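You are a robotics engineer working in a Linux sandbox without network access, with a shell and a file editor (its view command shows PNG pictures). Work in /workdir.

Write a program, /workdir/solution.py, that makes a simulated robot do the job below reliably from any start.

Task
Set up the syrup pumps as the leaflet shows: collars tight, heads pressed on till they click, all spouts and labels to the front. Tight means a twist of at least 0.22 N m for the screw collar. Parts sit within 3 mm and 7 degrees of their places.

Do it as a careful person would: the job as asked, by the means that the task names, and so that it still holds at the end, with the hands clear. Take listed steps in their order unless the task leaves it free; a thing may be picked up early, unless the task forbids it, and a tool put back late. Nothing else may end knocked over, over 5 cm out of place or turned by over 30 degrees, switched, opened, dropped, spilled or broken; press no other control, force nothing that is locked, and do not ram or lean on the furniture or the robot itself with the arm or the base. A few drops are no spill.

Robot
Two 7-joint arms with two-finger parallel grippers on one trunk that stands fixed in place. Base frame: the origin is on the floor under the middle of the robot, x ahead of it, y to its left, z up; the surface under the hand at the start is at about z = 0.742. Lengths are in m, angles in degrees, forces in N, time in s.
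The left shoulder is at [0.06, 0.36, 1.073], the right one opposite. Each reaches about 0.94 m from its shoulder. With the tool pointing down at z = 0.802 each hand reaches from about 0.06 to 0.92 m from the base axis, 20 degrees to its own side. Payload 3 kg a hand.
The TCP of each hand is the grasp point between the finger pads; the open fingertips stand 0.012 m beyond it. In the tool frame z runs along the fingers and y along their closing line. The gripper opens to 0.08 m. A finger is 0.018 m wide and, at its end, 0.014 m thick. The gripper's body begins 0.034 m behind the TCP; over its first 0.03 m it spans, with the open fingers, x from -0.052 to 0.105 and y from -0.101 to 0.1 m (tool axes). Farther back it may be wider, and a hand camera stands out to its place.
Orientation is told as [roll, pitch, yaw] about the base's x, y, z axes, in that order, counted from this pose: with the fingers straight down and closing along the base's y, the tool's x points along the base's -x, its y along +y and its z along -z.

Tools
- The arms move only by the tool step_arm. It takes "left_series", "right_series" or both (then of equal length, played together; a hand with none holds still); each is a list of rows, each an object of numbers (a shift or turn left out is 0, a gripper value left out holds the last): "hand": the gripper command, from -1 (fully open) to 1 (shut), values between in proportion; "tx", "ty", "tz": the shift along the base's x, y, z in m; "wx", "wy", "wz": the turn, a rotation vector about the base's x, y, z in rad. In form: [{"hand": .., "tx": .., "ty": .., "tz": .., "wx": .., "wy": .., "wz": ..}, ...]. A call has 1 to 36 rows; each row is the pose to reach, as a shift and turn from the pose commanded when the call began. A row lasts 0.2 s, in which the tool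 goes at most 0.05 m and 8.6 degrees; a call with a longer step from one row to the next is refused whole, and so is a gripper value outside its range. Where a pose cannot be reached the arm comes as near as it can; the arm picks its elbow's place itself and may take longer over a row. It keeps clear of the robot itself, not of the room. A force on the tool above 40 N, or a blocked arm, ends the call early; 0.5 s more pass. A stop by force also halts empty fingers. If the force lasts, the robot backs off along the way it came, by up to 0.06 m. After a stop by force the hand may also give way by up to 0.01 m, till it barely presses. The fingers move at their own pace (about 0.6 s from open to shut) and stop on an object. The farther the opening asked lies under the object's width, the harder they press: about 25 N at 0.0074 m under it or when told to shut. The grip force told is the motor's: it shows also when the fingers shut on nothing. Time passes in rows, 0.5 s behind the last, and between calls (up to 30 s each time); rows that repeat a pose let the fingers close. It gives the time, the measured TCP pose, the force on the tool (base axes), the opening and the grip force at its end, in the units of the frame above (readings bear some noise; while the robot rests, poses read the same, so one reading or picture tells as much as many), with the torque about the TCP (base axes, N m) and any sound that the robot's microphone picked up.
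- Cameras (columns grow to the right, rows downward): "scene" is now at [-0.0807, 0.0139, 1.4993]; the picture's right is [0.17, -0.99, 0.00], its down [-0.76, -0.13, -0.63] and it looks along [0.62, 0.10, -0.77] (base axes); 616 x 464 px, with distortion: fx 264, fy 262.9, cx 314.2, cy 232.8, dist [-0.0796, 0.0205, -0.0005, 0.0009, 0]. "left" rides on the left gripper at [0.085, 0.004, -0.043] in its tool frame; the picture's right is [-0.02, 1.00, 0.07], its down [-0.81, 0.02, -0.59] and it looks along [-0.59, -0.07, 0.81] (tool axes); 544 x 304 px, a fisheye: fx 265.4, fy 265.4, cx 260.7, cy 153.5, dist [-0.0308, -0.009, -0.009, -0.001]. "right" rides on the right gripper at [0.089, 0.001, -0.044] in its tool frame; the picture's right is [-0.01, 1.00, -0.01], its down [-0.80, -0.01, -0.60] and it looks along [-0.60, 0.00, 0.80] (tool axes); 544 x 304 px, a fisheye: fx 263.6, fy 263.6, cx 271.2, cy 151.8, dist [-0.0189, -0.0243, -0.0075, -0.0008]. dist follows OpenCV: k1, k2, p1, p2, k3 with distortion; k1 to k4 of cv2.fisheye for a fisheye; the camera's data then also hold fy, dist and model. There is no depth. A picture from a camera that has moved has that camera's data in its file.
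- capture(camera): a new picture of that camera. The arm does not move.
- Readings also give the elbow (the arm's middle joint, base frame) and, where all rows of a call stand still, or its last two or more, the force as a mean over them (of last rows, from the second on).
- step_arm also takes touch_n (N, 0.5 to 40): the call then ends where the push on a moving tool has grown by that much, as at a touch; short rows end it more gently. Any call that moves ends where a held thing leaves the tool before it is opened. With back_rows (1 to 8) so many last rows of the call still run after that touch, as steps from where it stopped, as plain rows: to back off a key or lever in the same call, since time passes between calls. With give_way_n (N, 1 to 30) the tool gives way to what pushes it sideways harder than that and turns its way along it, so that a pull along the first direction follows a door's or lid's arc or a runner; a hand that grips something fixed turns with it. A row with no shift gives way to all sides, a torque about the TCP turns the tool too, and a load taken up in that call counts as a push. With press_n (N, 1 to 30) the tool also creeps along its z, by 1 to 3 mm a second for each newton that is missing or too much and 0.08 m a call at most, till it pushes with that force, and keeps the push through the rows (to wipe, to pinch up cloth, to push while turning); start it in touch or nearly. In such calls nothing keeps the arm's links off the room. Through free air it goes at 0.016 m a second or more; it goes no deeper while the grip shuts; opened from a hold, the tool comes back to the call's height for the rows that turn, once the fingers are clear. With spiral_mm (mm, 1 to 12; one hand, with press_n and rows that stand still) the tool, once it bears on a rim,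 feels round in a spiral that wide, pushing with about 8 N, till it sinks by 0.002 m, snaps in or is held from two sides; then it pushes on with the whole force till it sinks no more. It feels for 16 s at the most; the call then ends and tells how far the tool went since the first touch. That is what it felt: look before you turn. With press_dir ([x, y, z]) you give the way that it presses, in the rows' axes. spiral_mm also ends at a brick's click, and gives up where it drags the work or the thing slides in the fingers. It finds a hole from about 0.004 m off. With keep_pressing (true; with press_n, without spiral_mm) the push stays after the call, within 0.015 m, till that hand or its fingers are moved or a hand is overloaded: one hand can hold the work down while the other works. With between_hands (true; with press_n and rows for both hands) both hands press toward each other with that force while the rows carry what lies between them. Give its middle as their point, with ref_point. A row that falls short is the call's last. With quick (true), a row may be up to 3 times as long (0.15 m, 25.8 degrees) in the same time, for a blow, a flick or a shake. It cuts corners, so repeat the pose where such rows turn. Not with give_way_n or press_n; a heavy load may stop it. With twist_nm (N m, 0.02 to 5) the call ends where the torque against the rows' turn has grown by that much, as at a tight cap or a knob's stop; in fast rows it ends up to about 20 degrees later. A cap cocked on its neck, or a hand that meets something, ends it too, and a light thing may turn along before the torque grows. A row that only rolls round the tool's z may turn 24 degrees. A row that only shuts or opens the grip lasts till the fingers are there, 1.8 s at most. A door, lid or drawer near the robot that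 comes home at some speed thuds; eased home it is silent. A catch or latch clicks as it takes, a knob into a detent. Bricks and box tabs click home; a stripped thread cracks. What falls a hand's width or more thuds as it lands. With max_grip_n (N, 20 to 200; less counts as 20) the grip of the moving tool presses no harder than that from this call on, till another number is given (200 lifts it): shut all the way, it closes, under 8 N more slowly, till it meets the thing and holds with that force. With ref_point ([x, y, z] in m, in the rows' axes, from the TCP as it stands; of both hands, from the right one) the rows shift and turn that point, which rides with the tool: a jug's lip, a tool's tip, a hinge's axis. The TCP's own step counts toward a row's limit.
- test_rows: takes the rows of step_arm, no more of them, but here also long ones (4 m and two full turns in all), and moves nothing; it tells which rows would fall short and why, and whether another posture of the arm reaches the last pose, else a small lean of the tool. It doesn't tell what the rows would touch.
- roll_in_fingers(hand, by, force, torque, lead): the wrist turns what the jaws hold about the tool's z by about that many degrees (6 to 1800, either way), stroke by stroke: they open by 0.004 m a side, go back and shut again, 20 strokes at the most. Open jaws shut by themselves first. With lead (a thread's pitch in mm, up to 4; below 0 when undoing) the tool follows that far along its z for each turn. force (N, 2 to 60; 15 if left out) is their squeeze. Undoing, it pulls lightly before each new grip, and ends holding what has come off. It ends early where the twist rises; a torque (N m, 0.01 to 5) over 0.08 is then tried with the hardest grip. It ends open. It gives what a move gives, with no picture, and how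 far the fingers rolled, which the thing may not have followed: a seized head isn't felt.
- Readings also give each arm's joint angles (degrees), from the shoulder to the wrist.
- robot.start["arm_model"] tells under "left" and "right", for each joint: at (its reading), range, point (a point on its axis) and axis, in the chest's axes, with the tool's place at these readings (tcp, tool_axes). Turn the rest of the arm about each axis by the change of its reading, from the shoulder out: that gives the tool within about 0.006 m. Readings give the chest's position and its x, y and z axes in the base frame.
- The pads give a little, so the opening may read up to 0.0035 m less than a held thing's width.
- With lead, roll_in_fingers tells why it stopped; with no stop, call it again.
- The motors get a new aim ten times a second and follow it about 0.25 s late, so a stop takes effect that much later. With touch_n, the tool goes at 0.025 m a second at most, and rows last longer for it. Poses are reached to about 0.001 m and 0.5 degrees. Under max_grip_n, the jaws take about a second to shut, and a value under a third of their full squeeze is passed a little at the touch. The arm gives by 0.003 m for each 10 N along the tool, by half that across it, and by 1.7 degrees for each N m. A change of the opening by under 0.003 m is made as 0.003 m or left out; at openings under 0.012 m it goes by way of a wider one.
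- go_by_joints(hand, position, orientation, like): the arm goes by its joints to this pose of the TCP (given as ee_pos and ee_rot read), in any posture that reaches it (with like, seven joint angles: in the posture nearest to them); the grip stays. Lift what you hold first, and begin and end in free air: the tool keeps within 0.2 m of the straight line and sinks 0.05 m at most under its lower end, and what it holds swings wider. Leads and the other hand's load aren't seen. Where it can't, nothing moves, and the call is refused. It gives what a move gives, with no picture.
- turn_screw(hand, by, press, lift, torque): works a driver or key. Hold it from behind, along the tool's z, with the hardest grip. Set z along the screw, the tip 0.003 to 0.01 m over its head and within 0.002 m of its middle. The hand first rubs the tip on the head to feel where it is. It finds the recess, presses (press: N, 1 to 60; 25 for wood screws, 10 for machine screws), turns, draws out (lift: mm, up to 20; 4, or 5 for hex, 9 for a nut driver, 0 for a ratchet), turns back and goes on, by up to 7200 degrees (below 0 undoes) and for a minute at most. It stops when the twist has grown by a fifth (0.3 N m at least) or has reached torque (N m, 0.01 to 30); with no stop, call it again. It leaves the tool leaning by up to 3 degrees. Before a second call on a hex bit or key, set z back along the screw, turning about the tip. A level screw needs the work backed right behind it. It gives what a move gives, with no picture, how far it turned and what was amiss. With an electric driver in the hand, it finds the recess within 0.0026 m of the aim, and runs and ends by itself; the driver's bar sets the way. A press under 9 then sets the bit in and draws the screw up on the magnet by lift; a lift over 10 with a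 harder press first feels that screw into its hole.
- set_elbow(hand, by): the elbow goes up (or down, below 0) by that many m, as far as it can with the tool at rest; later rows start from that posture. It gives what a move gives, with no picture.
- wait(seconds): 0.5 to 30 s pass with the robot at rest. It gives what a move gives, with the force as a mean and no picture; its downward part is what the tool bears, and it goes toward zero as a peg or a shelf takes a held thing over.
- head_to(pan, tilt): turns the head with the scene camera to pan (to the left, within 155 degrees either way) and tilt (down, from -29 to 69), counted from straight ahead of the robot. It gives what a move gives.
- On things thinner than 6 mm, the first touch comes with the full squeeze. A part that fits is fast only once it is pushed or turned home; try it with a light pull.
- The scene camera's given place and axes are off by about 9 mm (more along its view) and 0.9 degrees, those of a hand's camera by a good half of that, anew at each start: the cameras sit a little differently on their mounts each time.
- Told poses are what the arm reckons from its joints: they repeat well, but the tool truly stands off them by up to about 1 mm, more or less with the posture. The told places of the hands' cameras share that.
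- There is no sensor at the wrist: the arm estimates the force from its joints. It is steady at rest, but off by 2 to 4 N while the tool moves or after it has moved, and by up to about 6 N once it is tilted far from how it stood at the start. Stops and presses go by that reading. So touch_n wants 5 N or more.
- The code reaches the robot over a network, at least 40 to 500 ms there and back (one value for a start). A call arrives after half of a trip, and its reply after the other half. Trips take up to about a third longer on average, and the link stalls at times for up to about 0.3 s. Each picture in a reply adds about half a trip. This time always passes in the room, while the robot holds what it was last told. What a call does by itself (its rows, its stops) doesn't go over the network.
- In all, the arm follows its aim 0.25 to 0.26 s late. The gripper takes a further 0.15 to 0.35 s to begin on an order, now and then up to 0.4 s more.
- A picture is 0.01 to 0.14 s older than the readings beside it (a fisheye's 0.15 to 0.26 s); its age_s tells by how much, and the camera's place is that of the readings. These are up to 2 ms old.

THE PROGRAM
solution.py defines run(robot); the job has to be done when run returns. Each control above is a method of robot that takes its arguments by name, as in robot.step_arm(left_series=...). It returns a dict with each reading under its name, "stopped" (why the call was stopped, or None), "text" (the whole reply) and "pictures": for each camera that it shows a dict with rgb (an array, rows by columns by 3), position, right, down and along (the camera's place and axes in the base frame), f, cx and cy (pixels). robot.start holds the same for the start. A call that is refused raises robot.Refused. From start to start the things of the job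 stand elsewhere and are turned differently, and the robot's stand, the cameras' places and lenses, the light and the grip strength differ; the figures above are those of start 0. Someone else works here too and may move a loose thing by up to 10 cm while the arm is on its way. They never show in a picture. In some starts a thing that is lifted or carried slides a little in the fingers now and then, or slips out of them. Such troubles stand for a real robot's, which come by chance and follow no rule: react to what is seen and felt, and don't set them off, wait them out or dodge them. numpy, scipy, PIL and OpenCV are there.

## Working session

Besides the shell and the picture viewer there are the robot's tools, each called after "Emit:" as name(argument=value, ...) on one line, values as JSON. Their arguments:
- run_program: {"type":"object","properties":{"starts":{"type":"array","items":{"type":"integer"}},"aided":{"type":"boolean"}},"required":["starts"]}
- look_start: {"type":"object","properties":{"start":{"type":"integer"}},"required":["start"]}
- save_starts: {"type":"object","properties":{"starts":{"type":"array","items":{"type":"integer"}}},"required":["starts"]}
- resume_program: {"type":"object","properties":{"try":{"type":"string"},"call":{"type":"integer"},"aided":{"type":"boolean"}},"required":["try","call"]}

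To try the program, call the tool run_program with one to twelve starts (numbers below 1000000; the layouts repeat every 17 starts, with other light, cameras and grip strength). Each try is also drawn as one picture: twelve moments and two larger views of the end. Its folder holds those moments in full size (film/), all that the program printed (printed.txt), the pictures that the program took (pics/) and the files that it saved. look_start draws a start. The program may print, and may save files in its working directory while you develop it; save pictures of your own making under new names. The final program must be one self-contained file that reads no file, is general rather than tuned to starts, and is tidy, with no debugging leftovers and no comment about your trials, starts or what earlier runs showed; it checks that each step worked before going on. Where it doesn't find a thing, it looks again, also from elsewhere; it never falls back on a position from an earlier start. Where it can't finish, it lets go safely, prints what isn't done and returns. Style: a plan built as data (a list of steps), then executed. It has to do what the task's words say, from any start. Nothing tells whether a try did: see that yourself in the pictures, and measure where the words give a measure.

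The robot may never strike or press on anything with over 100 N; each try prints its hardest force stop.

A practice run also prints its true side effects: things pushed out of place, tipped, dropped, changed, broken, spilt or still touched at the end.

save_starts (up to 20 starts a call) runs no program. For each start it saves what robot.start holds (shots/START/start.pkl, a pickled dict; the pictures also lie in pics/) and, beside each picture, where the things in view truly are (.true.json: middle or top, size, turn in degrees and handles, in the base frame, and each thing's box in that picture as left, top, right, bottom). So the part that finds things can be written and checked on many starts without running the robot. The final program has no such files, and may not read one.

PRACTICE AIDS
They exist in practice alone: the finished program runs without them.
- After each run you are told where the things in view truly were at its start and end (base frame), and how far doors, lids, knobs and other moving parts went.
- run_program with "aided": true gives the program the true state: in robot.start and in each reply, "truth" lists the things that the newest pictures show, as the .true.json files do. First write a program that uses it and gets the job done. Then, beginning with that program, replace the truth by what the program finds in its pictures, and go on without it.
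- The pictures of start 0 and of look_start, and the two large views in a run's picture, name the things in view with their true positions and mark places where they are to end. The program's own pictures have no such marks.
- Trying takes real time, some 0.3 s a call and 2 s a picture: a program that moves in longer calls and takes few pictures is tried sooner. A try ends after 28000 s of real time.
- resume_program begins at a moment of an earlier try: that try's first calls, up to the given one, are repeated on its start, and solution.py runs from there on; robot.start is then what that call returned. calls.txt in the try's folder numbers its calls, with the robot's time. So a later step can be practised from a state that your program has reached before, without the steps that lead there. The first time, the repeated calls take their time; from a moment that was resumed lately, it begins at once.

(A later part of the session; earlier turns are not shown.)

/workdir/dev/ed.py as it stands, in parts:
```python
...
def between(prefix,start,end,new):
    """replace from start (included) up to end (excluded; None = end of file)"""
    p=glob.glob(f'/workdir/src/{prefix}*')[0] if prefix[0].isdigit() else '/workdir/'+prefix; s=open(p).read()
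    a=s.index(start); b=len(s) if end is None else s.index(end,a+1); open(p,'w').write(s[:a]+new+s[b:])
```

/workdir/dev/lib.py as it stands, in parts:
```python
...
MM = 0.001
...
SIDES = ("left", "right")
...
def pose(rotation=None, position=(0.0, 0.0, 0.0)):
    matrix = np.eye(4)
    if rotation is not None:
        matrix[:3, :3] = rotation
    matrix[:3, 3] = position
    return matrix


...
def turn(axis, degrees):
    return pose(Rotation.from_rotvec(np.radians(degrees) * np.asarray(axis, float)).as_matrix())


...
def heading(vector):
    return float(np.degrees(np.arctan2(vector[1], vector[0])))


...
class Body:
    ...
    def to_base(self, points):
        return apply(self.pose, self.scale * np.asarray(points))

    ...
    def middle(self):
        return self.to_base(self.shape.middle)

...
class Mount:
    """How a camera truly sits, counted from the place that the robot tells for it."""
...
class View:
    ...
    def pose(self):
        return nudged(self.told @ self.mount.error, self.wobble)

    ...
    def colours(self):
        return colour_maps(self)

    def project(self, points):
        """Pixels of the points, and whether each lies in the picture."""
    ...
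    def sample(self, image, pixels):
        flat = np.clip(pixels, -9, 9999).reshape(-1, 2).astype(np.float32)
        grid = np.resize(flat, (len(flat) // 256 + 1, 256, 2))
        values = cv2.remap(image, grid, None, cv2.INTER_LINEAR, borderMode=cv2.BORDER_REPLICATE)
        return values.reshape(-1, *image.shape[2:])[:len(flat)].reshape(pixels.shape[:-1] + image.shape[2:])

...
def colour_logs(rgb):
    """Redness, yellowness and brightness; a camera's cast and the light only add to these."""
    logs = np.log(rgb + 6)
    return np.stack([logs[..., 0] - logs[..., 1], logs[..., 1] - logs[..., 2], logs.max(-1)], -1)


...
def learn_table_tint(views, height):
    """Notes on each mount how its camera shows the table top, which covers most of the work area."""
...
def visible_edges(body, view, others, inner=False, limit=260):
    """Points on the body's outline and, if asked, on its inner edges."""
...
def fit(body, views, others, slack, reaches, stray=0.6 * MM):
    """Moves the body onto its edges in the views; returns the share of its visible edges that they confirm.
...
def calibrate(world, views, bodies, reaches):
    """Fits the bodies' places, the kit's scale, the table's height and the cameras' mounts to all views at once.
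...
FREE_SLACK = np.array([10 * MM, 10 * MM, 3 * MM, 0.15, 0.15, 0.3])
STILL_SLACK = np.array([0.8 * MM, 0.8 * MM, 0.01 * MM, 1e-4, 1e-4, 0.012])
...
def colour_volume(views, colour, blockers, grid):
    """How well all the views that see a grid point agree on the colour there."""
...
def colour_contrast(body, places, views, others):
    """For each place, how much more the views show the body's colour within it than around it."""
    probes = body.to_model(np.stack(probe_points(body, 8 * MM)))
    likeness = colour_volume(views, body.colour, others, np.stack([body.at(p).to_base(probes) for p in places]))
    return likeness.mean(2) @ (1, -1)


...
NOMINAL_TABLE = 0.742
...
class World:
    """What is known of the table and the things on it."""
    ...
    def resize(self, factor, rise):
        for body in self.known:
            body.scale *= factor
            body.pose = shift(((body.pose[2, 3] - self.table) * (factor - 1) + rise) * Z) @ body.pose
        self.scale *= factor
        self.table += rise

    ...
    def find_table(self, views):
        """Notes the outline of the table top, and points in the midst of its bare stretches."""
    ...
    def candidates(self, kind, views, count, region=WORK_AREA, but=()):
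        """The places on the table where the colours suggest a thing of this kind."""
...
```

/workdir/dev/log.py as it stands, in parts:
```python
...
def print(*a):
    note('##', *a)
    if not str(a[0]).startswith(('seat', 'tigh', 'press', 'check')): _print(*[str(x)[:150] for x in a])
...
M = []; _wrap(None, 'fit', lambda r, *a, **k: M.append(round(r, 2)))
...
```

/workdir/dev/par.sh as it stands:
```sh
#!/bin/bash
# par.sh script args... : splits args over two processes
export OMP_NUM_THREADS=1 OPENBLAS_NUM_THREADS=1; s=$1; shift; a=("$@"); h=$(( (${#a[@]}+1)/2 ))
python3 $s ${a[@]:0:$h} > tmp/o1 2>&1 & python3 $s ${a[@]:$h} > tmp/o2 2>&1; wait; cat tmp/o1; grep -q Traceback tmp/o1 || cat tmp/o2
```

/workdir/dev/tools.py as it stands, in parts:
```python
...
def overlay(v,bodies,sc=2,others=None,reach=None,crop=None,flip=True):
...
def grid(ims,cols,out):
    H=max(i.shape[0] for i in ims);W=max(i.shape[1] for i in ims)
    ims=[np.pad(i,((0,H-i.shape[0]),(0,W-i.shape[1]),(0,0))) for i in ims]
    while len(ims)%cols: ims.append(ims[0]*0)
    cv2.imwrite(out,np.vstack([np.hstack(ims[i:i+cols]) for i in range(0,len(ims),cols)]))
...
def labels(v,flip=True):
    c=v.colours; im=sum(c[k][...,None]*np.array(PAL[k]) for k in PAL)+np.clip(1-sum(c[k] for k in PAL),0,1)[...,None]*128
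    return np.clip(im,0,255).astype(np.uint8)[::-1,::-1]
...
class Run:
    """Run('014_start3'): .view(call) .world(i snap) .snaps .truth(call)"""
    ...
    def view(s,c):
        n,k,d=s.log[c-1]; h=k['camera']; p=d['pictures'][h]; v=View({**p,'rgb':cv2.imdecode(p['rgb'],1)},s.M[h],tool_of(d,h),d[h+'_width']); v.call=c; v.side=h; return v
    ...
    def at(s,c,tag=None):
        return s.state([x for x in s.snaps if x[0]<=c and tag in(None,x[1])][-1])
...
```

Emit:
run_program(starts=[10,11,12,13,14,15,16], aided=true)

```text
start 10: the program ran to its end; ended at 2131 s after 959 calls; force stops 0; side effects: none; picture: runs/021_start10/film.png
truly, at the start (base frame, m): drip trough middle [0.413, 0.187, 0.745], turned -78.0 degrees; maple plate middle [0.543, -0.143, 0.758], turned 86.0 degrees; maple bottle middle [0.419, 0.442, 0.791], turned -8.0 degrees; pump stem middle [0.659, 0.144, 0.814], turned 2.0 degrees; berry plate middle [0.548, -0.07, 0.758], turned 86.0 degrees; berry bottle middle [0.414, 0.69, 0.791], turned -63.0 degrees; pump stem middle [0.647, 0.091, 0.814], turned 73.0 degrees; honey plate middle [0.554, 0.003, 0.758], turned 86.0 degrees; honey bottle middle [0.329, 0.362, 0.791], turned 44.0 degrees; pump stem middle [0.636, 0.037, 0.814], turned -105.0 degrees; screw collar middle [0.361, 0.091, 0.746], turned -9.0 degrees; pump head middle [0.555, 0.596, 0.761], turned -74.0 degrees; screw collar middle [0.43, -0.001, 0.746], turned -80.0 degrees; pump head middle [0.578, 0.529, 0.761], turned -119.0 degrees; screw collar middle [0.446, -0.143, 0.746], turned 93.0 degrees; pump head middle [0.6, 0.406, 0.748], turned -20.0 degrees
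truly, at the end (base frame, m): drip trough middle [0.465, 0.23, 0.75], turned -80.0 degrees; maple plate middle [0.489, 0.314, 0.759], turned -80.0 degrees; maple bottle middle [0.536, 0.322, 0.797], turned -80.0 degrees; pump stem middle [0.563, 0.169, 0.824], turned -11.0 degrees; berry plate middle [0.503, 0.236, 0.759], turned -80.0 degrees; berry bottle middle [0.55, 0.245, 0.797], turned -80.0 degrees; pump stem middle [0.55, 0.245, 0.824], turned 89.0 degrees; honey plate middle [0.517, 0.16, 0.759], turned -80.0 degrees; honey bottle middle [0.563, 0.169, 0.797], turned -80.0 degrees; pump stem middle [0.536, 0.322, 0.824], turned -82.0 degrees; screw collar middle [0.536, 0.322, 0.85], turned 118.0 degrees; pump head middle [0.507, 0.316, 0.897], turned -79.0 degrees; screw collar middle [0.55, 0.245, 0.85], turned 76.0 degrees; pump head middle [0.521, 0.241, 0.9], turned -80.0 degrees; screw collar middle [0.563, 0.169, 0.85], turned 179.0 degrees; pump head middle [0.534, 0.163, 0.898], turned -79.0 degrees
All steps are done.

start 11: the program ran to its end; ended at 91 s after 39 calls; force stops 0; side effects: none; picture: runs/021_start11/film.png
truly, at the start (base frame, m): drip trough middle [0.501, 0.092, 0.749], turned 88.0 degrees; maple plate middle [0.567, -0.257, 0.763], turned -85.0 degrees; maple bottle middle [0.484, 0.347, 0.798], turned -52.0 degrees; pump stem middle [0.775, -0.145, 0.822], turned 83.0 degrees; berry plate middle [0.561, -0.193, 0.763], turned 97.0 degrees; berry bottle middle [0.556, 0.525, 0.798], turned 118.0 degrees; pump stem middle [0.745, -0.194, 0.822], turned -53.0 degrees; honey plate middle [0.574, -0.333, 0.763], turned -85.0 degrees; honey bottle middle [0.514, 0.25, 0.798], turned 87.0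 degrees; pump stem middle [0.714, -0.242, 0.822], turned -71.0 degrees; screw collar middle [0.47, -0.132, 0.75], turned -26.0 degrees; pump head middle [0.672, 0.485, 0.764], turned -136.0 degrees; screw collar middle [0.456, -0.212, 0.75], turned -174.0 degrees; pump head middle [0.673, 0.38, 0.764], turned -43.0 degrees; screw collar middle [0.478, -0.3, 0.75], turned 24.0 degrees; pump head middle [0.709, 0.293, 0.764], turned 49.0 degrees
truly, at the end (base frame, m): drip trough middle [0.501, 0.092, 0.749], turned 88.0 degrees; maple plate middle [0.567, -0.257, 0.763], turned -85.0 degrees; maple bottle middle [0.484, 0.347, 0.798], turned -52.0 degrees; pump stem middle [0.775, -0.145, 0.822], turned 83.0 degrees; berry plate middle [0.561, -0.193, 0.763], turned 97.0 degrees; berry bottle middle [0.556, 0.525, 0.798], turned 118.0 degrees; pump stem middle [0.745, -0.194, 0.822], turned -53.0 degrees; honey plate middle [0.574, -0.333, 0.763], turned -85.0 degrees; honey bottle middle [0.514, 0.25, 0.798], turned 87.0 degrees; pump stem middle [0.714, -0.242, 0.822], turned -71.0 degrees; screw collar middle [0.47, -0.132, 0.75], turned -26.0 degrees; pump head middle [0.672, 0.485, 0.764], turned -136.0 degrees; screw collar middle [0.456, -0.212, 0.75], turned -174.0 degrees; pump head middle [0.673, 0.38, 0.764], turned -43.0 degrees; screw collar middle [0.478, -0.3, 0.75], turned 24.0 degrees; pump head middle [0.709, 0.293, 0.764], turned 49.0 degrees
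the left arm did not arrive: it fell short
Not done: the whole job

start 12: the program ran to its end; ended at 101 s after 39 calls; force stops 0; side effects: none; picture: runs/021_start12/film.png
truly, at the start (base frame, m): drip trough middle [0.377, 0.119, 0.742], turned 112.0 degrees; maple plate middle [0.555, -0.178, 0.757], turned 97.0 degrees; maple bottle middle [0.345, 0.438, 0.793], turned 177.0 degrees; pump stem middle [0.669, -0.073, 0.818], turned 51.0 degrees; berry plate middle [0.545, -0.098, 0.757], turned 97.0 degrees; berry bottle middle [0.33, 0.289, 0.793], turned 117.0 degrees; pump stem middle [0.707, -0.12, 0.818], turned 65.0 degrees; honey plate middle [0.565, -0.258, 0.757], turned 97.0 degrees; honey bottle middle [0.426, 0.338, 0.793], turned -177.0 degrees; pump stem middle [0.745, -0.166, 0.818], turned -18.0 degrees; screw collar middle [0.423, -0.084, 0.743], turned -35.0 degrees; pump head middle [0.519, 0.53, 0.758], turned 156.0 degrees; screw collar middle [0.436, -0.145, 0.743], turned -66.0 degrees; pump head middle [0.513, 0.429, 0.755], turned -70.0 degrees; screw collar middle [0.462, -0.277, 0.743], turned -155.0 degrees; pump head middle [0.575, 0.315, 0.746], turned -50.0 degrees
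truly, at the end (base frame, m): drip trough middle [0.377, 0.119, 0.742], turned 112.0 degrees; maple plate middle [0.555, -0.178, 0.757], turned 97.0 degrees; maple bottle middle [0.345, 0.438, 0.793], turned 177.0 degrees; pump stem middle [0.67, -0.075, 0.818], turned 51.0 degrees; berry plate middle [0.545, -0.098, 0.757], turned 97.0 degrees; berry bottle middle [0.33, 0.289, 0.793], turned 117.0 degrees; pump stem middle [0.708, -0.121, 0.818], turned 65.0 degrees; honey plate middle [0.565, -0.258, 0.757], turned 97.0 degrees; honey bottle middle [0.426, 0.338, 0.793], turned -177.0 degrees; pump stem middle [0.746, -0.168, 0.818], turned -19.0 degrees; screw collar middle [0.423, -0.084, 0.743], turned -35.0 degrees; pump head middle [0.519, 0.53, 0.758], turned 156.0 degrees; screw collar middle [0.436, -0.145, 0.743], turned -66.0 degrees; pump head middle [0.513, 0.429, 0.755], turned -70.0 degrees; screw collar middle [0.462, -0.277, 0.743], turned -155.0 degrees; pump head middle [0.575, 0.315, 0.746], turned -50.0 degrees
the right arm did not arrive: stopped in row 7 (right hand): the force on the tool changed by as much as was asked; the commanded pose now lies on the
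Not done: the whole job

start 13: the program ran to its end; ended at 88 s after 41 calls; force stops 0; side effects: none; picture: runs/021_start13/film.png
truly, at the start (base frame, m): drip trough middle [0.424, 0.173, 0.741], turned -111.0 degrees; maple plate middle [0.565, -0.128, 0.754], turned 100.0 degrees; maple bottle middle [0.365, 0.418, 0.786], turned -46.0 degrees; pump stem middle [0.705, -0.115, 0.808], turned 41.0 degrees; berry plate middle [0.586, -0.267, 0.754], turned 99.0 degrees; berry bottle middle [0.497, 0.549, 0.786], turned 104.0 degrees; pump stem middle [0.7, -0.167, 0.808], turned 106.0 degrees; honey plate middle [0.576, -0.197, 0.754], turned 99.0 degrees; honey bottle middle [0.678, 0.126, 0.786], turned 86.0 degrees; pump stem middle [0.694, -0.22, 0.808], turned 113.0 degrees; screw collar middle [0.443, -0.025, 0.742], turned 114.0 degrees; pump head middle [0.6, 0.4, 0.747], turned -8.0 degrees; screw collar middle [0.459, -0.125, 0.742], turned 177.0 degrees; pump head middle [0.592, 0.345, 0.755], turned -48.0 degrees; screw collar middle [0.503, -0.18, 0.742], turned -88.0 degrees; pump head middle [0.572, 0.273, 0.755], turned -113.0 degrees
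truly, at the end (base frame, m): drip trough middle [0.424, 0.173, 0.741], turned -111.0 degrees; maple plate middle [0.565, -0.128, 0.754], turned 100.0 degrees; maple bottle middle [0.365, 0.418, 0.786], turned -46.0 degrees; pump stem middle [0.705, -0.115, 0.808], turned 41.0 degrees; berry plate middle [0.586, -0.267, 0.754], turned 99.0 degrees; berry bottle middle [0.497, 0.549, 0.786], turned 104.0 degrees; pump stem middle [0.7, -0.167, 0.808], turned 106.0 degrees; honey plate middle [0.576, -0.197, 0.754], turned 99.0 degrees; honey bottle middle [0.678, 0.126, 0.786], turned 86.0 degrees; pump stem middle [0.694, -0.22, 0.808], turned 113.0 degrees; screw collar middle [0.443, -0.025, 0.742], turned 114.0 degrees; pump head middle [0.6, 0.4, 0.747], turned -8.0 degrees; screw collar middle [0.459, -0.125, 0.742], turned 177.0 degrees; pump head middle [0.592, 0.345, 0.755], turned -48.0 degrees; screw collar middle [0.503, -0.18, 0.742], turned -88.0 degrees; pump head middle [0.572, 0.273, 0.755], turned -113.0 degrees
the left arm did not arrive: it fell short
Not done: the whole job

start 14: the program ran to its end; ended at 2264 s after 1004 calls; force stops 0; side effects: none; picture: runs/021_start14/film.png
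truly, at the start (base frame, m): drip trough middle [0.487, 0.162, 0.75], turned -63.0 degrees; maple plate middle [0.691, -0.183, 0.764], turned 83.0 degrees; maple bottle middle [0.576, 0.475, 0.798], turned -7.0 degrees; pump stem middle [0.823, -0.036, 0.821], turned -28.0 degrees; berry plate middle [0.7, -0.109, 0.764], turned 83.0 degrees; berry bottle middle [0.514, 0.365, 0.798], turned 15.0 degrees; pump stem middle [0.819, -0.092, 0.821], turned -49.0 degrees; honey plate middle [0.709, -0.035, 0.764], turned 83.0 degrees; honey bottle middle [0.446, 0.428, 0.798], turned 103.0 degrees; pump stem middle [0.814, -0.148, 0.821], turned 86.0 degrees; screw collar middle [0.518, 0.005, 0.751], turned -21.0 degrees; pump head middle [0.578, 0.59, 0.753], turned -108.0 degrees; screw collar middle [0.614, -0.12, 0.751], turned -170.0 degrees; pump head middle [0.685, 0.519, 0.765], turned 129.0 degrees; screw collar middle [0.689, -0.283, 0.751], turned 167.0 degrees; pump head middle [0.717, 0.383, 0.751], turned 73.0 degrees
truly, at the end (base frame, m): drip trough middle [0.589, 0.175, 0.756], turned -76.0 degrees; maple plate middle [0.608, 0.262, 0.765], turned -76.0 degrees; maple bottle middle [0.655, 0.273, 0.804], turned -76.0 degrees; pump stem middle [0.695, 0.118, 0.831], turned -6.0 degrees; berry plate middle [0.628, 0.184, 0.765], turned -76.0 degrees; berry bottle middle [0.675, 0.197, 0.804], turned -76.0 degrees; pump stem middle [0.675, 0.197, 0.831], turned -35.0 degrees; honey plate middle [0.646, 0.107, 0.765], turned -76.0 degrees; honey bottle middle [0.695, 0.118, 0.804], turned -76.0 degrees; pump stem middle [0.655, 0.273, 0.831], turned 131.0 degrees; screw collar middle [0.655, 0.273, 0.858], turned -131.0 degrees; pump head middle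 [0.625, 0.266, 0.907], turned -76.0 degrees; screw collar middle [0.675, 0.197, 0.859], turned 25.0 degrees; pump head middle [0.645, 0.189, 0.906], turned -75.0 degrees; screw collar middle [0.695, 0.118, 0.858], turned 45.0 degrees; pump head middle [0.666, 0.111, 0.907], turned -76.0 degrees
All steps are done.

start 15: the program ran to its end; ended at 2407 s after 1012 calls; force stops 0; side effects: none; picture: runs/021_start15/film.png
truly, at the start (base frame, m): drip trough middle [0.448, 0.167, 0.739], turned -81.0 degrees; maple plate middle [0.626, -0.191, 0.752], turned 116.0 degrees; maple bottle middle [0.479, 0.556, 0.784], turned -168.0 degrees; pump stem middle [0.732, -0.066, 0.806], turned 148.0 degrees; berry plate middle [0.595, -0.127, 0.752], turned 116.0 degrees; berry bottle middle [0.441, 0.322, 0.784], turned 15.0 degrees; pump stem middle [0.729, -0.119, 0.806], turned 36.0 degrees; honey plate middle [0.657, -0.254, 0.752], turned 116.0 degrees; honey bottle middle [0.522, 0.328, 0.784], turned -103.0 degrees; pump stem middle [0.726, -0.171, 0.806], turned 79.0 degrees; screw collar middle [0.461, -0.003, 0.74], turned 139.0 degrees; pump head middle [0.684, 0.54, 0.743], turned 114.0 degrees; screw collar middle [0.483, -0.078, 0.74], turned -157.0 degrees; pump head middle [0.58, 0.409, 0.754], turned -30.0 degrees; screw collar middle [0.475, -0.247, 0.74], turned -111.0 degrees; pump head middle [0.608, 0.304, 0.743], turned -136.0 degrees
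truly, at the end (base frame, m): drip trough middle [0.576, 0.128, 0.745], turned -86.0 degrees; maple plate middle [0.606, 0.206, 0.753], turned -85.0 degrees; maple bottle middle [0.652, 0.21, 0.79], turned -86.0 degrees; pump stem middle [0.664, 0.059, 0.816], turned 151.0 degrees; berry plate middle [0.612, 0.132, 0.753], turned -86.0 degrees; berry bottle middle [0.658, 0.135, 0.79], turned -86.0 degrees; pump stem middle [0.658, 0.135, 0.816], turned 81.0 degrees; honey plate middle [0.618, 0.057, 0.753], turned -85.0 degrees; honey bottle middle [0.664, 0.06, 0.79], turned -86.0 degrees; pump stem middle [0.652, 0.21, 0.816], turned 80.0 degrees; screw collar middle [0.652, 0.21, 0.842], turned 146.0 degrees; pump head middle [0.635, 0.058, 0.887], turned -87.0 degrees; screw collar middle [0.664, 0.06, 0.842], turned 170.0 degrees; pump head middle [0.624, 0.207, 0.889], turned -85.0 degrees; screw collar middle [0.658, 0.135, 0.842], turned -138.0 degrees; pump head middle [0.629, 0.132, 0.887], turned -85.0 degrees
All steps are done.

start 16: the program ran to its end; ended at 2752 s after 1403 calls; force stops 0; side effects: none; picture: runs/021_start16/film.png
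truly, at the start (base frame, m): drip trough middle [0.388, 0.145, 0.757], turned -96.0 degrees; maple plate middle [0.572, -0.138, 0.77], turned 59.0 degrees; maple bottle middle [0.444, 0.364, 0.802], turned -36.0 degrees; pump stem middle [0.691, -0.116, 0.824], turned 22.0 degrees; berry plate middle [0.535, -0.199, 0.77], turned 59.0 degrees; berry bottle middle [0.464, 0.569, 0.802], turned -129.0 degrees; pump stem middle [0.68, -0.168, 0.824], turned 68.0 degrees; honey plate middle [0.499, -0.26, 0.77], turned 59.0 degrees; honey bottle middle [0.576, 0.295, 0.802], turned -16.0 degrees; pump stem middle [0.669, -0.219, 0.824], turned 65.0 degrees; screw collar middle [0.381, -0.021, 0.758], turned -85.0 degrees; pump head middle [0.658, 0.514, 0.76], turned 54.0 degrees; screw collar middle [0.475, -0.061, 0.758], turned -115.0 degrees; pump head middle [0.593, 0.464, 0.773], turned 172.0 degrees; screw collar middle [0.474, -0.352, 0.758], turned -26.0 degrees; pump head middle [0.656, 0.367, 0.76], turned 121.0 degrees
truly, at the end (base frame, m): drip trough middle [0.508, 0.115, 0.762], turned -91.0 degrees; maple plate middle [0.545, 0.189, 0.771], turned -91.0 degrees; maple bottle middle [0.732, 0.22, 0.774], turned -111.0 degrees; pump stem middle [0.691, -0.116, 0.824], turned 22.0 degrees; berry plate middle [0.544, 0.115, 0.771], turned -91.0 degrees; berry bottle middle [0.59, 0.114, 0.808], turned -90.0 degrees; pump stem middle [0.589, 0.039, 0.833], turned 83.0 degrees; honey plate middle [0.543, 0.039, 0.771], turned -91.0 degrees; honey bottle middle [0.589, 0.039, 0.808], turned -91.0 degrees; pump stem middle [0.591, 0.115, 0.833], turned 90.0 degrees; screw collar middle [0.59, 0.114, 0.859], turned 21.0 degrees; pump head middle [0.658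, 0.514, 0.76], turned 54.0 degrees; screw collar middle [0.475, -0.061, 0.758], turned -115.0 degrees; pump head middle [0.562, 0.115, 0.905], turned -92.0 degrees; screw collar middle [0.589, 0.039, 0.859], turned 41.0 degrees; pump head middle [0.561, 0.039, 0.905], turned -91.0 degrees
Not done: seat the maple bottle (bay 1); seat the stem (bay 1); seat the collar (bay 1); tighten the collar (bay 1); seat the head (bay 1); press the
```

```bash
cd /workdir; dev/p <<'E'
for s in (11,12,13):
  r=Run(f'021_start{s}'); print(s)
  for c in range(len(r.log)-10,len(r.log)-3):
    n,k,d=r.log[c-1]; h=k.get('hand') or k.get('camera') or ('left' if 'left_series' in k else 'right'); print(c,n[:4],h[0],np.round(d[h+'_ee_pos'],3),np.round(d[h+'_ee_rot']),np.round(d[h+'_joint angles']),d[h+'_wrist_force'],k.get('touch_n',''),[round(k[h+'_series'][-1].get(x,0),3) for x in('tx','ty','tz')] if h+'_series' in k else '',d['text'][:40].replace('\n','|'))
E
grep -hE '##|REFUSED|wind_up|sounded' runs/021_start1[0456]/log.txt | sed 's/   */ /g; s/the //g' | cut -c1-130
```

```text
11
29 capt r [0.732 0.108 0.979] [  0.  18. 155.] [  37.   57.    2.   47.  -19.   69. -111.] [0.3, -0.2, -0.4]   taken
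30 go_b r [ 0.451 -0.22   1.094] [ 0.  5. 47.] [ 21. -21.  -0. 136.  -2.  70. -25.] [0.2, -0.1, -0.2]   
31 go_b r [ 0.33  -0.36   1.143] [-0. -0. -0.] [ -0. -55.   0. 153.  -0.  82.   0.] [1.3, 1.4, -0.8]   
32 go_b l [0.584 0.373 0.961] [ -0.   0. -40.] [ -5.   5.   4. 130.  -0.  45. -41.] [-0.7, 0.6, -1.6]   
33 go_b l [0.832 0.238 0.952] [ -0.   0. -69.] [  8.  54.   1.  53.  -1.  73. -60.] [-1.8, -0.3, -0.7]   
34 step l [0.851 0.228 0.96 ] [  0.   0. -72.] [  9.  68.   2.  27.  -2.  85. -62.] [-0.8, 0.6, -0.8]  [0.031, -0.017, 0.012] 
35 step l [0.85  0.228 0.96 ] [  0.   0. -72.] [  9.  68.   2.  27.  -2.  85. -62.] [-1.2, 0.4, -0.3]  [0.013, -0.007, 0.005] 
12
29 capt r [0.562 0.033 1.091] [ -0.  18. 165.] [  40.   10.    1.  106.  -18.   55. -114.] [0.5, -0.5, -0.4]   taken
30 go_b r [0.58  0.071 1.046] [-0. 28. 80.] [ 45.  44.  -0.  56. -16. 103. -36.] [0.6, 1.1, -1.0]   
31 capt r [0.58  0.071 1.046] [-0. 28. 80.] [ 45.  44.  -0.  56. -16. 103. -36.] [0.6, 1.1, -1.0]   taken
32 go_b r [ 0.746 -0.149  0.982] [ 0.  0. 37.] [ 18.  35.  -2.  81.   1.  64. -20.] [0.1, 0.1, -0.6]   
33 step r [ 0.746 -0.15   0.982] [ 0.  0. 37.] [ 18.  35.  -2.  81.   1.  64. -20.] [0.1, 0.8, -0.5]  [0.0, 0.0, 0.0] 
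34 step r [ 0.746 -0.151  0.91 ] [ 0.  0. 37.] [ 18.  40.  -1.  84.   1.  56. -20.] [-0.6, 0.9, 1.1] 9 [-0.0, -0.001, -0.178] stopped in row 7 (right hand): the force
35 step l [0.33  0.36  1.143] [ 0. -0. -0.] [  0. -55.  -0. 153.  -0.  82.   0.] [-0.9, 0.1, -0.3]  [0.0, 0.0, 0.0] 
13
31 capt r [0.722 0.105 0.968] [  0.  18. 155.] [  37.   53.    2.   56.  -20.   65. -109.] [0.6, -0.2, 1.1]   taken
32 go_b r [ 0.448 -0.221  1.09 ] [ 0.  6. 46.] [ 21. -22.   0. 137.  -2.  69. -25.] [0.9, 1.6, 0.3]   
33 go_b r [ 0.329 -0.361  1.143] [0. 0. 0.] [ -0. -55.  -0. 153.   0.  82.  -0.] [-0.4, 1.6, -0.4]   
34 go_b l [0.615 0.417 0.939] [  0.  -0. -95.] [  -7.   12.    1.  124.   -0.   44. -101.] [-0.6, 0.8, -0.3]   
35 go_b l [0.832 0.334 0.976] [  -0.   -0. -151.] [   1.   50.    2.   57.   -2.   73. -148.] [0.4, 1.3, -1.5]   
36 step l [0.855 0.325 0.996] [   0.    0. -156.] [   2.   64.    3.   28.   -3.   87. -154.] [0.9, 1.2, -1.3]  [0.031, -0.012, 0.025] 
37 step l [0.855 0.325 0.997] [   0.    0. -157.] [   2.   64.    3.   28.   -3.   88. -154.] [1.1, 1.3, -2.0]  [0.008, -0.003, 0.006] 
[421] sounded 117.8 over stem foot
[497] wind_up 0.45: 0.06 0.25 0.35 0.33 0.49 0.54 0.42 0.43 0.37 0.01
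[550] sounded 117.9 over stem foot
[608] wind_up 0.55: 0.08 0.20 0.22 0.53 0.66 0.49 -0.07
[661] sounded 116.5 over stem foot
[707] wind_up 0.44: 0.04 0.31 0.56 0.64 0.08
[792] ## seat head (bay 3): head is no longer where it was
[959] ## All steps are done.
[400] sounded 116.6 over stem foot
[446] wind_up 0.43: -0.12 0.16 0.43 0.46 -0.04
[500] sounded 116.6 over stem foot
[546] wind_up 0.53: -0.10 0.20 0.41 0.52 -0.21
[601] sounded 116.7 over stem foot
[653] wind_up 0.47: -0.06 0.09 0.33 0.45 0.50 -0.03
[707] ## seat head (bay 2): head has slipped out of fingers
[760] ## seat head (bay 2): head has slipped out of fingers
[1004] ## All steps are done.
[88] ## seat maple plate (bay 1): plate has slipped out of fingers
[454] sounded 116.6 over stem foot
[530] wind_up 0.31: -0.05 0.14 0.11 0.08 0.10 0.08 0.13 0.27 0.29 -0.11
[595] sounded 116.5 over stem foot
[671] wind_up 0.29: -0.17 0.09 0.13 0.13 0.13 0.11 0.15 0.08 0.03 -0.13
[726] sounded 116.6 over stem foot
[802] wind_up 0.38: -0.18 0.05 0.19 0.17 0.09 0.03 0.24 0.16 0.17 -0.20
[886] ## seat head (bay 3): head is no longer where it was
[1012] ## All steps are done.
[341] ## seat maple bottle (bay 1): bottle is not to be found
[453] ## seat maple bottle (bay 1): bottle is not to be found
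[621] ## seat maple bottle (bay 1): bottle is not to be found
[737] ## seat maple bottle (bay 1): bottle is not to be found
[841] sounded 117.6 over stem foot
[899] wind_up 0.34: -0.06 0.29 0.29 0.32 0.41 0.42 0.15
[952] sounded 117.2 over stem foot
[1028] wind_up 0.33: 0.05 0.16 0.45 0.51 0.29 0.15 0.14 0.56 0.49 0.13
[1270] ## seat maple bottle (bay 1): bottle is not to be found
[1397] ## seat maple bottle (bay 1): bottle is not to be found
[1403] ## Not done: seat maple bottle (bay 1); seat stem (bay 1); seat collar (bay 1); tighten collar (bay 1); seat head (bay 1); 
```

```bash
cd /workdir && cat > tmp/tr.py <<'E'
import sys; sys.path.insert(0,'/workdir/dev')
from tools import *
ims=[]
for n in sys.argv[1:]:
    r=Run(n); r.M={h:Mount() for h in SIDES}; V=[r.view(c) for c in r.caps[:4]]; W=World(); learn_table_tint(V,W.table); W.find_table(V)
    trials=[t.at(t.pose@turn(Z,s)) for t in W.candidates('rack',V,4) for s in(0,180)]
    m=[np.round(sorted(fit(t.at(t.pose),[v],[],FREE_SLACK,(20,14,10,8,6,4,3,3)) for v in V),2) for t in trials]
    print(n)
    for t,x in zip(trials,m): print('  ',t.middle[:2].round(2),round(heading(t.pose[:3,0])),x)
    for v in V[::2]: ims+=[overlay(v,[],1),labels(v)]
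grid([cv2.resize(i,None,fx=.75,fy=.75) for i in ims],4,'tmp/a.png')
E
python3 tmp/tr.py 021_start1{1,2,3}
```

```text
021_start11
   [0.64 0.08] 0 [0.49 0.5  0.51 0.57]
   [0.64 0.08] 180 [0.26 0.32 0.34 0.36]
   [0.64 0.04] 0 [0.26 0.28 0.32 0.39]
   [0.64 0.04] 180 [0.22 0.28 0.3  0.34]
   [0.88 0.37] -72 [0.   0.19 0.24 0.47]
   [0.88 0.37] 108 [0.   0.19 0.22 0.28]
   [0.95 0.22] 80 [0.2  0.32 0.57 0.73]
   [0.95 0.22] -100 [0.25 0.28 0.53 0.73]
021_start12
   [ 0.54 -0.21] 28 [0.14 0.15 0.18 0.23]
   [ 0.54 -0.21] -152 [0.13 0.15 0.2  0.32]
   [ 0.75 -0.22] 44 [0.13 0.16 0.24 0.44]
   [ 0.75 -0.22] -136 [0.1  0.13 0.3  0.48]
   [ 0.62 -0.31] 64 [0.07 0.08 0.12 0.2 ]
   [ 0.62 -0.31] -116 [0.07 0.07 0.12 0.15]
021_start13
   [0.58 0.08] 4 [0.37 0.39 0.39 0.53]
   [0.58 0.08] -176 [0.28 0.28 0.34 0.36]
   [0.85 0.29] 0 [0.27 0.29 0.33 0.35]
   [0.85 0.29] 180 [0.22 0.32 0.39 0.4 ]
   [0.87 0.44] 0 [0.22 0.3  0.36 0.39]
   [0.87 0.44] 180 [0.28 0.34 0.41 0.46]
   [0.89 0.24] 8 [0.22 0.33 0.33 0.47]
   [0.89 0.24] -172 [0.3  0.35 0.41 0.59]
```

View /workdir/tmp/a.png

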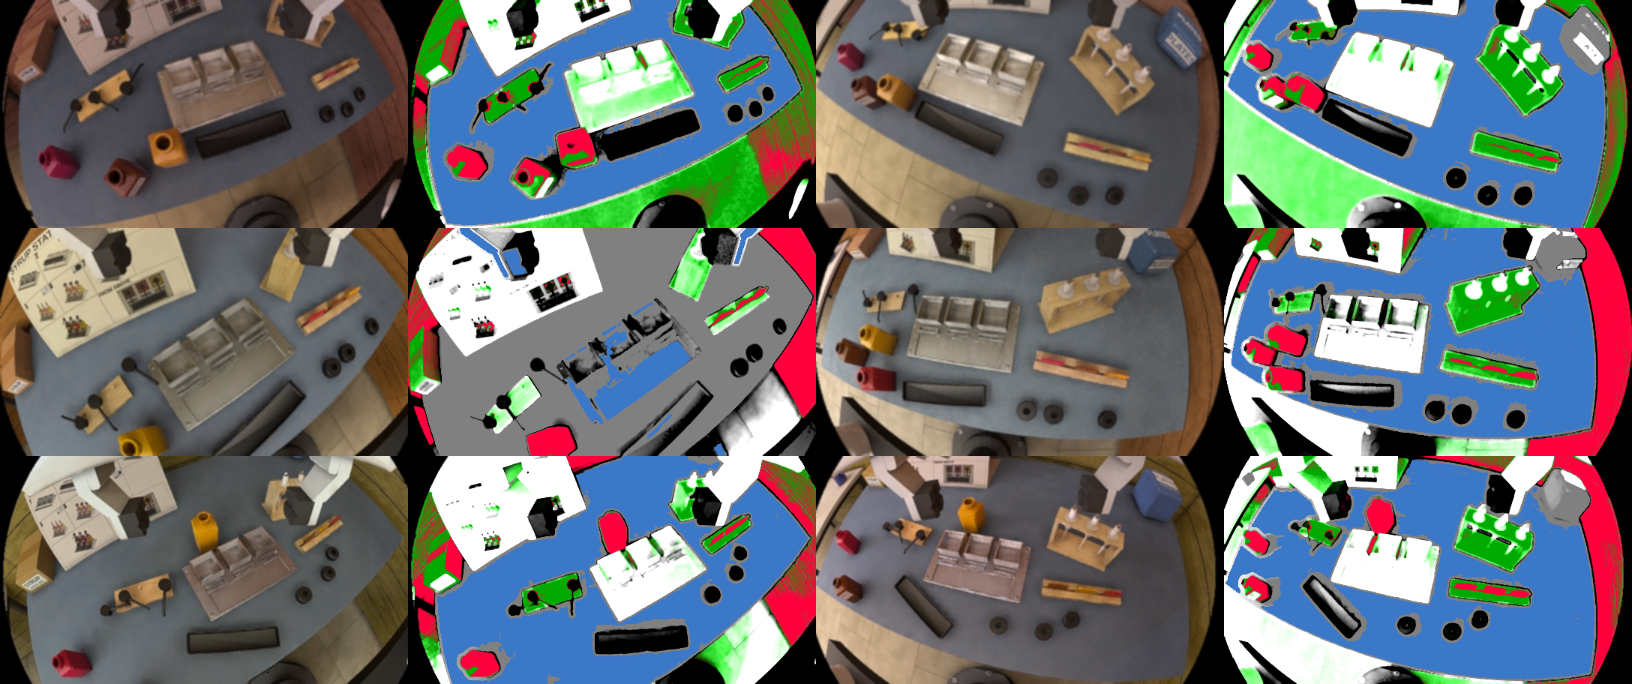

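```bash
cd /workdir && dev/e <<'E'
between('25','def learn_table_tint','def table_mask','''def learn_table_tint(views, height):
    """Notes on each mount how its camera shows the table top: as the most common hue in the work area."""
    area = np.stack(np.meshgrid(np.linspace(0.4, 0.8, 40), np.linspace(-0.4, 0.6, 100), [height]), -1).reshape(-1, 3)
    for mount in {view.mount for view in views}:
        samples = [view.sample(view.image, pixels[inside])
                   for view in views if view.mount is mount for pixels, inside in [view.project(area)]]
        logs = colour_logs(np.vstack(samples))
        hues = logs * (1, 1, 0.1)
        mount.table_tint = logs[::10][KDTree(hues).query_ball_point(hues[::10], 0.07, return_length=True).argmax()]
        for reach in (0.07, 0.05):
            alike = np.linalg.norm((logs - mount.table_tint)[:, :2], axis=1) < reach
            mount.table_tint = np.median(logs[alike], axis=0)


''')
E
cat > tmp/tr.py <<'E'
import sys; sys.path.insert(0,'/workdir/dev')
from tools import *
for n in sys.argv[1:]:
    r=Run(n); old={h:m.table_tint for h,m in r.M.items()}; r.M={h:Mount() for h in SIDES}; V=[r.view(c) for c in r.caps[:4]]; W=World(); learn_table_tint(V,W.table); W.find_table(V)
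    area = np.stack(np.meshgrid(np.linspace(0.4, 0.8, 40), np.linspace(-0.4, 0.6, 100), [W.table]), -1).reshape(-1, 3); sh=[]
    for h,m in r.M.items():
        L=colour_logs(np.vstack([v.sample(v.image,p[i]) for v in V if v.mount is m for p,i in [v.project(area)]]))*(1,1,.1); c=KDTree(L).query_ball_point(L[::10],.07,return_length=True)/len(L)
        sh.append('%.2f/%.2f d%.2f'%(c.max(),c[np.linalg.norm(L[::10]-L[::10][c.argmax()],axis=1)>.15].max(),np.linalg.norm((old[h]-m.table_tint)[:2])))
    C=W.candidates('rack',V,4); o=[]
    for c in C:
        m=[np.mean([fit(t.at(t.pose),[v],[],FREE_SLACK,(20,14,10,8,6,4,3,3)) for v in V]) for t in (c,c.at(c.pose@turn(Z,180)))]
        ring=colour_volume(V,'table',[c],c.to_base(np.array([[x,y,0] for x in np.linspace(-125,125,11) for y in np.linspace(-185,185,15) if abs(x)>120 or abs(y)>180])*MM)).mean()
        o.append('%.2f: %.2f %.2f c%.2f r%.2f'%(c.middle[0],*m,colour_contrast(c,[c.pose],V,[])[0],ring))
    print(n[4:],*sh,'|',' | '.join(o).replace('0.','.'))
E
dev/par.sh tmp/tr.py 021_start1{0..6} 020_start{0,1,2,4,6,7,8,9} 019_start{3,5}
```

```text
start10 0.53/0.19 d0.00 0.59/0.16 d0.00 | .51: .51 .39 c.57 r.24 | .78: .36 .40 c.28 r.13 | .74: .35 .35 c.27 r.10 | .77: .38 .39 c.26 r.10
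start11 0.58/0.09 d0.00 0.57/0.11 d0.00 | .64: .52 .32 c.22 r.30 | .64: .32 .28 c.20 r.19 | .88: .23 .17 c.33 r.19 | .95: .46 .44 c.34 r.15
start12 0.52/0.22 d0.19 0.55/0.19 d0.00 | .78: .31 .33 c.33 r.37 | .78: .32 .33 c.33 r.29 | .54: .44 .32 c.27 r.19 | .78: .26 .25 c.30 r.29
start13 0.61/0.07 d0.00 0.60/0.08 d0.00 | .57: .41 .31 c.45 r.26 | .85: .31 .33 c.30 r.27 | .87: .31 .37 c.26 r.19 | .89: .33 .41 c.32 r.24
start14 0.54/0.10 d0.00 0.51/0.16 d0.00 | .65: .57 .35 c.35 r.26 | .66: .38 .30 c.33 r.23 | .90: .36 .40 c.30 r.27 | .86: .22 .24 c.31 r.16
start15 0.60/0.05 d0.00 0.63/0.04 d0.00 | .88: .24 .21 c.33 r.18 | .62: .42 .32 c.31 r.32 | .88: .29 .33 c.30 r.33 | .83: .24 .30 c.32 r.28
start16 0.62/0.11 d0.00 0.63/0.12 d0.00 | .54: .53 .38 c.63 r.39 | .89: .30 .32 c.27 r.24 | .86: .32 .39 c.24 r.35 | .88: .32 .26 c.28 r.24
start0 0.49/0.11 d0.00 0.47/0.15 d0.00 | .94: .33 .34 c.31 r.30 | .59: .28 .26 c.29 r.13 | .99: .34 .35 c.31 r.18 | .60: .50 .31 c.21 r.17
start1 0.52/0.13 d0.00 0.52/0.17 d0.00 | .70: .59 .34 c.31 r.21 | .96: .23 .20 c.28 r.09 | .70: .25 .28 c.32 r.18 | 1.02: .33 .36 c.24 r.16
start2 0.57/0.12 d0.00 0.54/0.11 d0.00 | .54: .45 .30 c.30 r.25 | .82: .30 .35 c.36 r.36 | .54: .22 .20 c.34 r.29 | .81: .32 .23 c.28 r.13
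start4 0.60/0.11 d0.00 0.55/0.14 d0.00 | .86: .25 .28 c.37 r.18 | .88: .22 .22 c.31 r.11 | .81: .19 .18 c.26 r.18 | .52: .43 .29 c.27 r.39
start6 0.63/0.10 d0.00 0.57/0.15 d0.00 | .55: .48 .35 c.59 r.17 | .84: .28 .33 c.35 r.33 | .89: .27 .27 c.27 r.14 | .89: .25 .26 c.25 r.09
start7 0.53/0.21 d0.00 0.54/0.22 d0.00 | .66: .45 .32 c.36 r.35 | .90: .17 .13 c.15 r.11 | .85: .21 .19 c.14 r.23 | .70: .19 .15 c.17 r.28
start8 0.62/0.09 d0.00 0.56/0.11 d0.00 | .62: .58 .34 c.27 r.39 | .62: .37 .26 c.29 r.25 | .92: .30 .39 c.26 r.20 | .88: .26 .28 c.25 r.30
start9 0.60/0.17 d0.00 0.60/0.18 d0.00 | .50: .54 .38 c.53 r.33 | .80: .23 .20 c.34 r.19 | .81: .30 .32 c.32 r.33 | .79: .29 .34 c.32 r.36
start3 0.58/0.10 d0.00 0.57/0.10 d0.00 | .61: .56 .35 c.34 r.34 | .55: .23 .17 c.39 r.25 | .61: .39 .28 c.30 r.27 | .93: .19 .19 c.25 r.17
start5 0.60/0.08 d0.00 0.58/0.09 d0.00 | .58: .51 .36 c.50 r.23 | .91: .37 .34 c.32 r.20 | .94: .24 .26 c.26 r.10 | .91: .32 .28 c.27 r.14
```

```bash
cd /workdir && cat > tmp/tr.py <<'E'
import sys; sys.path.insert(0,'/workdir/dev')
from tools import *
for n in sys.argv[1:]:
    r=Run(n); r.M={h:Mount() for h in SIDES}; V=[r.view(c) for c in r.caps[:4]]; W=World(); learn_table_tint(V,W.table); W.find_table(V); t0=time.time()
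    C=W.candidates('rack',V,10); o=[]
    for k,c in enumerate(C):
      for t in (c.at(c.pose),c.at(c.pose@turn(Z,180))):
        for v in V: v.wobble=np.zeros(6); v.mount.error=pose()
        w=World(); w.known=[t]; calibrate(w,V,[t],(20,14,10,7,5,4,3))
        m=fit(t.at(t.pose),V,[],STILL_SLACK,(3,3)); ring=[]
        for v in V:
            e=visible_edges(t,v,[]); ring+=list(v.sample(v.colours['table'],e.pixels+9*e.normals)-v.sample(v.colours['table'],e.pixels-6*e.normals))
        o.append((m*np.mean(ring),'#%d %.2f,%d: %.2f r%.2f'%(k,t.middle[0],heading(t.pose[:3,0]),m,np.mean(ring))))
    print(n[9:],round(time.time()-t0),'s |',' | '.join(x[1] for x in sorted(o,reverse=True)[:4]).replace('0.','.'))
E
dev/par.sh tmp/tr.py 021_start1{0..6} 020_start{0,1,2,4,6,7,8,9} 019_start{3,5}
```

```text
10 4 s | #0 .51,10: .58 r.40 | #0 .51,-170: .38 r.43 | #1 .77,-168: .31 r.35 | #1 .77,10: .30 r.30
11 4 s | #0 .63,0: .52 r.60 | #0 .63,-179: .29 r.67 | #7 .92,-167: .33 r.54 | #7 .92,12: .32 r.55
12 4 s | #2 .53,13: .45 r.60 | #2 .53,-166: .30 r.56 | #0 .78,-178: .31 r.49 | #9 .82,87: .27 r.51
13 4 s | #0 .57,5: .61 r.70 | #0 .57,-174: .34 r.73 | #6 .93,88: .37 r.42 | #6 .94,-90: .34 r.39
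14 4 s | #0 .63,13: .57 r.70 | #0 .63,-166: .30 r.75 | #4 .93,88: .30 r.63 | #2 .90,-169: .32 r.56
15 4 s | #1 .62,4: .56 r.75 | #1 .62,-175: .30 r.81 | #6 .90,84: .31 r.40 | #2 .88,-178: .27 r.44
16 4 s | #0 .55,-1: .57 r.74 | #0 .55,178: .35 r.78 | #5 .89,-95: .32 r.52 | #5 .89,83: .31 r.49
0 4 s | #3 .60,-9: .52 r.54 | #6 .94,-175: .33 r.56 | #5 .94,-175: .33 r.56 | #3 .60,170: .30 r.56
1 4 s | #0 .70,2: .59 r.62 | #0 .70,-178: .28 r.63 | #3 1.01,78: .40 r.41 | #3 1.00,-99: .41 r.34
2 4 s | #0 .55,7: .57 r.50 | #1 .83,-177: .33 r.54 | #0 .54,-172: .35 r.46 | #1 .84,1: .30 r.49
4 4 s | #3 .52,-9: .45 r.63 | #3 .51,169: .30 r.60 | #0 .87,175: .25 r.53 | #0 .86,-3: .23 r.53
6 4 s | #0 .54,-9: .58 r.70 | #0 .54,170: .34 r.74 | #1 .85,159: .34 r.47 | #1 .85,-20: .31 r.41
7 4 s | #0 .66,-12: .54 r.72 | #0 .65,167: .29 r.79 | #2 .85,-129: .26 r.39 | #2 .83,50: .25 r.35
8 4 s | #0 .62,-4: .59 r.80 | #0 .62,175: .30 r.86 | #2 .97,167: .35 r.67 | #2 .96,-11: .32 r.66
9 4 s | #0 .51,11: .58 r.60 | #0 .51,-169: .37 r.63 | #3 .77,-173: .31 r.42 | #2 .81,-173: .30 r.40
3 4 s | #0 .60,1: .59 r.73 | #0 .60,-179: .30 r.79 | #5 .93,-170: .37 r.54 | #5 .92,10: .34 r.57
5 4 s | #0 .57,-7: .58 r.62 | #0 .57,172: .34 r.70 | #1 .93,170: .30 r.46 | #1 .93,-9: .29 r.43
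```

```bash
cd /workdir && dev/e <<'E'
sub('40','''    def find_leaflet(self''','''    def start_from(self, rack, views):
        """Calibrates from scratch on this guess of the rack's place; returns how well the views then agree."""
        self.table, self.scale, self.known = rack.pose[2, 3], rack.scale, [rack.at(rack.pose)]
        for view in views:
            view.wobble, view.mount.error = np.zeros(6), pose()
        calibrate(self, views, self.known, (20, 14, 10, 7, 5, 4, 3))
        return fit(self.known[0], views, [], STILL_SLACK, (3, 3))

    def find_rack(self, views):
        """Forgets all things and looks for the rack; returns whether it is found."""
        self.table, self.table_slack, self.scale, self.known = NOMINAL_TABLE, 10 * MM, NOMINAL_SCALE, []
        learn_table_tint(views, self.table)
        self.find_table(views)
        merits = {rack.at(place): self.start_from(rack.at(place), views)
                  for rack in self.candidates("rack", views, 10) for place in (rack.pose, rack.pose @ turn(Z, 180))}
        return bool(merits) and self.start_from(max(merits, key=merits.get), views) > 0.38

    def find_leaflet(self''')
sub('40','NOMINAL_TABLE = 0.742','NOMINAL_TABLE, NOMINAL_SCALE = 0.742, 0.97')
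sub('40','NOMINAL_TABLE, 10 * MM, 0.97','NOMINAL_TABLE, 10 * MM, NOMINAL_SCALE')
between('60','''            learn_table_tint(views, world.table)''','''                world.known += world.find_leaflet''','''            if world.find_rack(views):
''')
E
dev/L 021_start16 205 345 150 | head -30
```

```text
[208] confirm True 0.34 0.36 0.38 moved 0.6 0.1 err -0.6 0.0 -0.5 yaw -180 tilt 0/0
[214] find_print 0.05 0.12 0.5 0.06 moved 0.0 180.0 err -0.6 0.0 -0.5 yaw 0 tilt 0/0
[214] legs [('left', 50, 0, 'lean', 0, [0.591, 0.191, 0.753])] True from [0.443 0.364 0.801]
[218] confirm True 0.31 0.35 0.38 moved 0.6 0.3 err -0.1 -0.4 -0.5 yaw 0 tilt 0/0
[223] measure_load 0.26 0.31 0.29 max 0.31 moved 1.2 0.4 err 0.3 -0.2 -0.5 yaw -0 tilt 0/1
[226] step_arm left [0.5912 0.1906 0.8587] F [0.4, -3.5, 0.4] stopped in row 7 touch
[227] step_arm left [0.5928 0.1904 0.8316] F [0.7, -1.2, 0.3] left tool went since first touch: [0.0016, -0.0003, -0.0269] | stopped in row 3 (left ha
[227] lowered [ 1.8 -0.6 0.8]
[237] confirm False 0.07 moved 0.0 0.0 err -139.4 -30.0 32.6 yaw 20 tilt 0/90
[242] remeasure False 0.06 0.08 moved 0.0 0.0 err -139.4 -30.0 32.6 yaw 20 tilt 0/90
[252] search_for moved 0.0 0.0 err -139.4 -30.0 32.6 yaw 20 tilt 0/90
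[252] -> [0.593 0.19 0.807]
[260] remeasure False 0.05 0.05 moved 0.0 0.0 err -139.4 -30.0 32.6 yaw 20 tilt 0/90
[290] search_for moved 0.0 0.0 err -139.4 -30.0 32.6 yaw 20 tilt 0/90
[290] -> [0.593 0.19 0.807]
[301] remeasure False 0.05 0.06 moved 0.0 0.0 err -139.4 -30.0 32.6 yaw 20 tilt 0/90
[331] search_for moved 172.2 164.2 err -18.0 7.0 -0.6 yaw 178 tilt 90/90
[331] -> [0.714 0.227 0.773]
[341] table shows through bottle
[341] remeasure False 0.25 0.28 moved 0.0 0.0 err -18.0 7.0 -0.6 yaw 178 tilt 90/90
[341] ## seat maple bottle (bay 1): bottle is not to be found
[343] recovered
```

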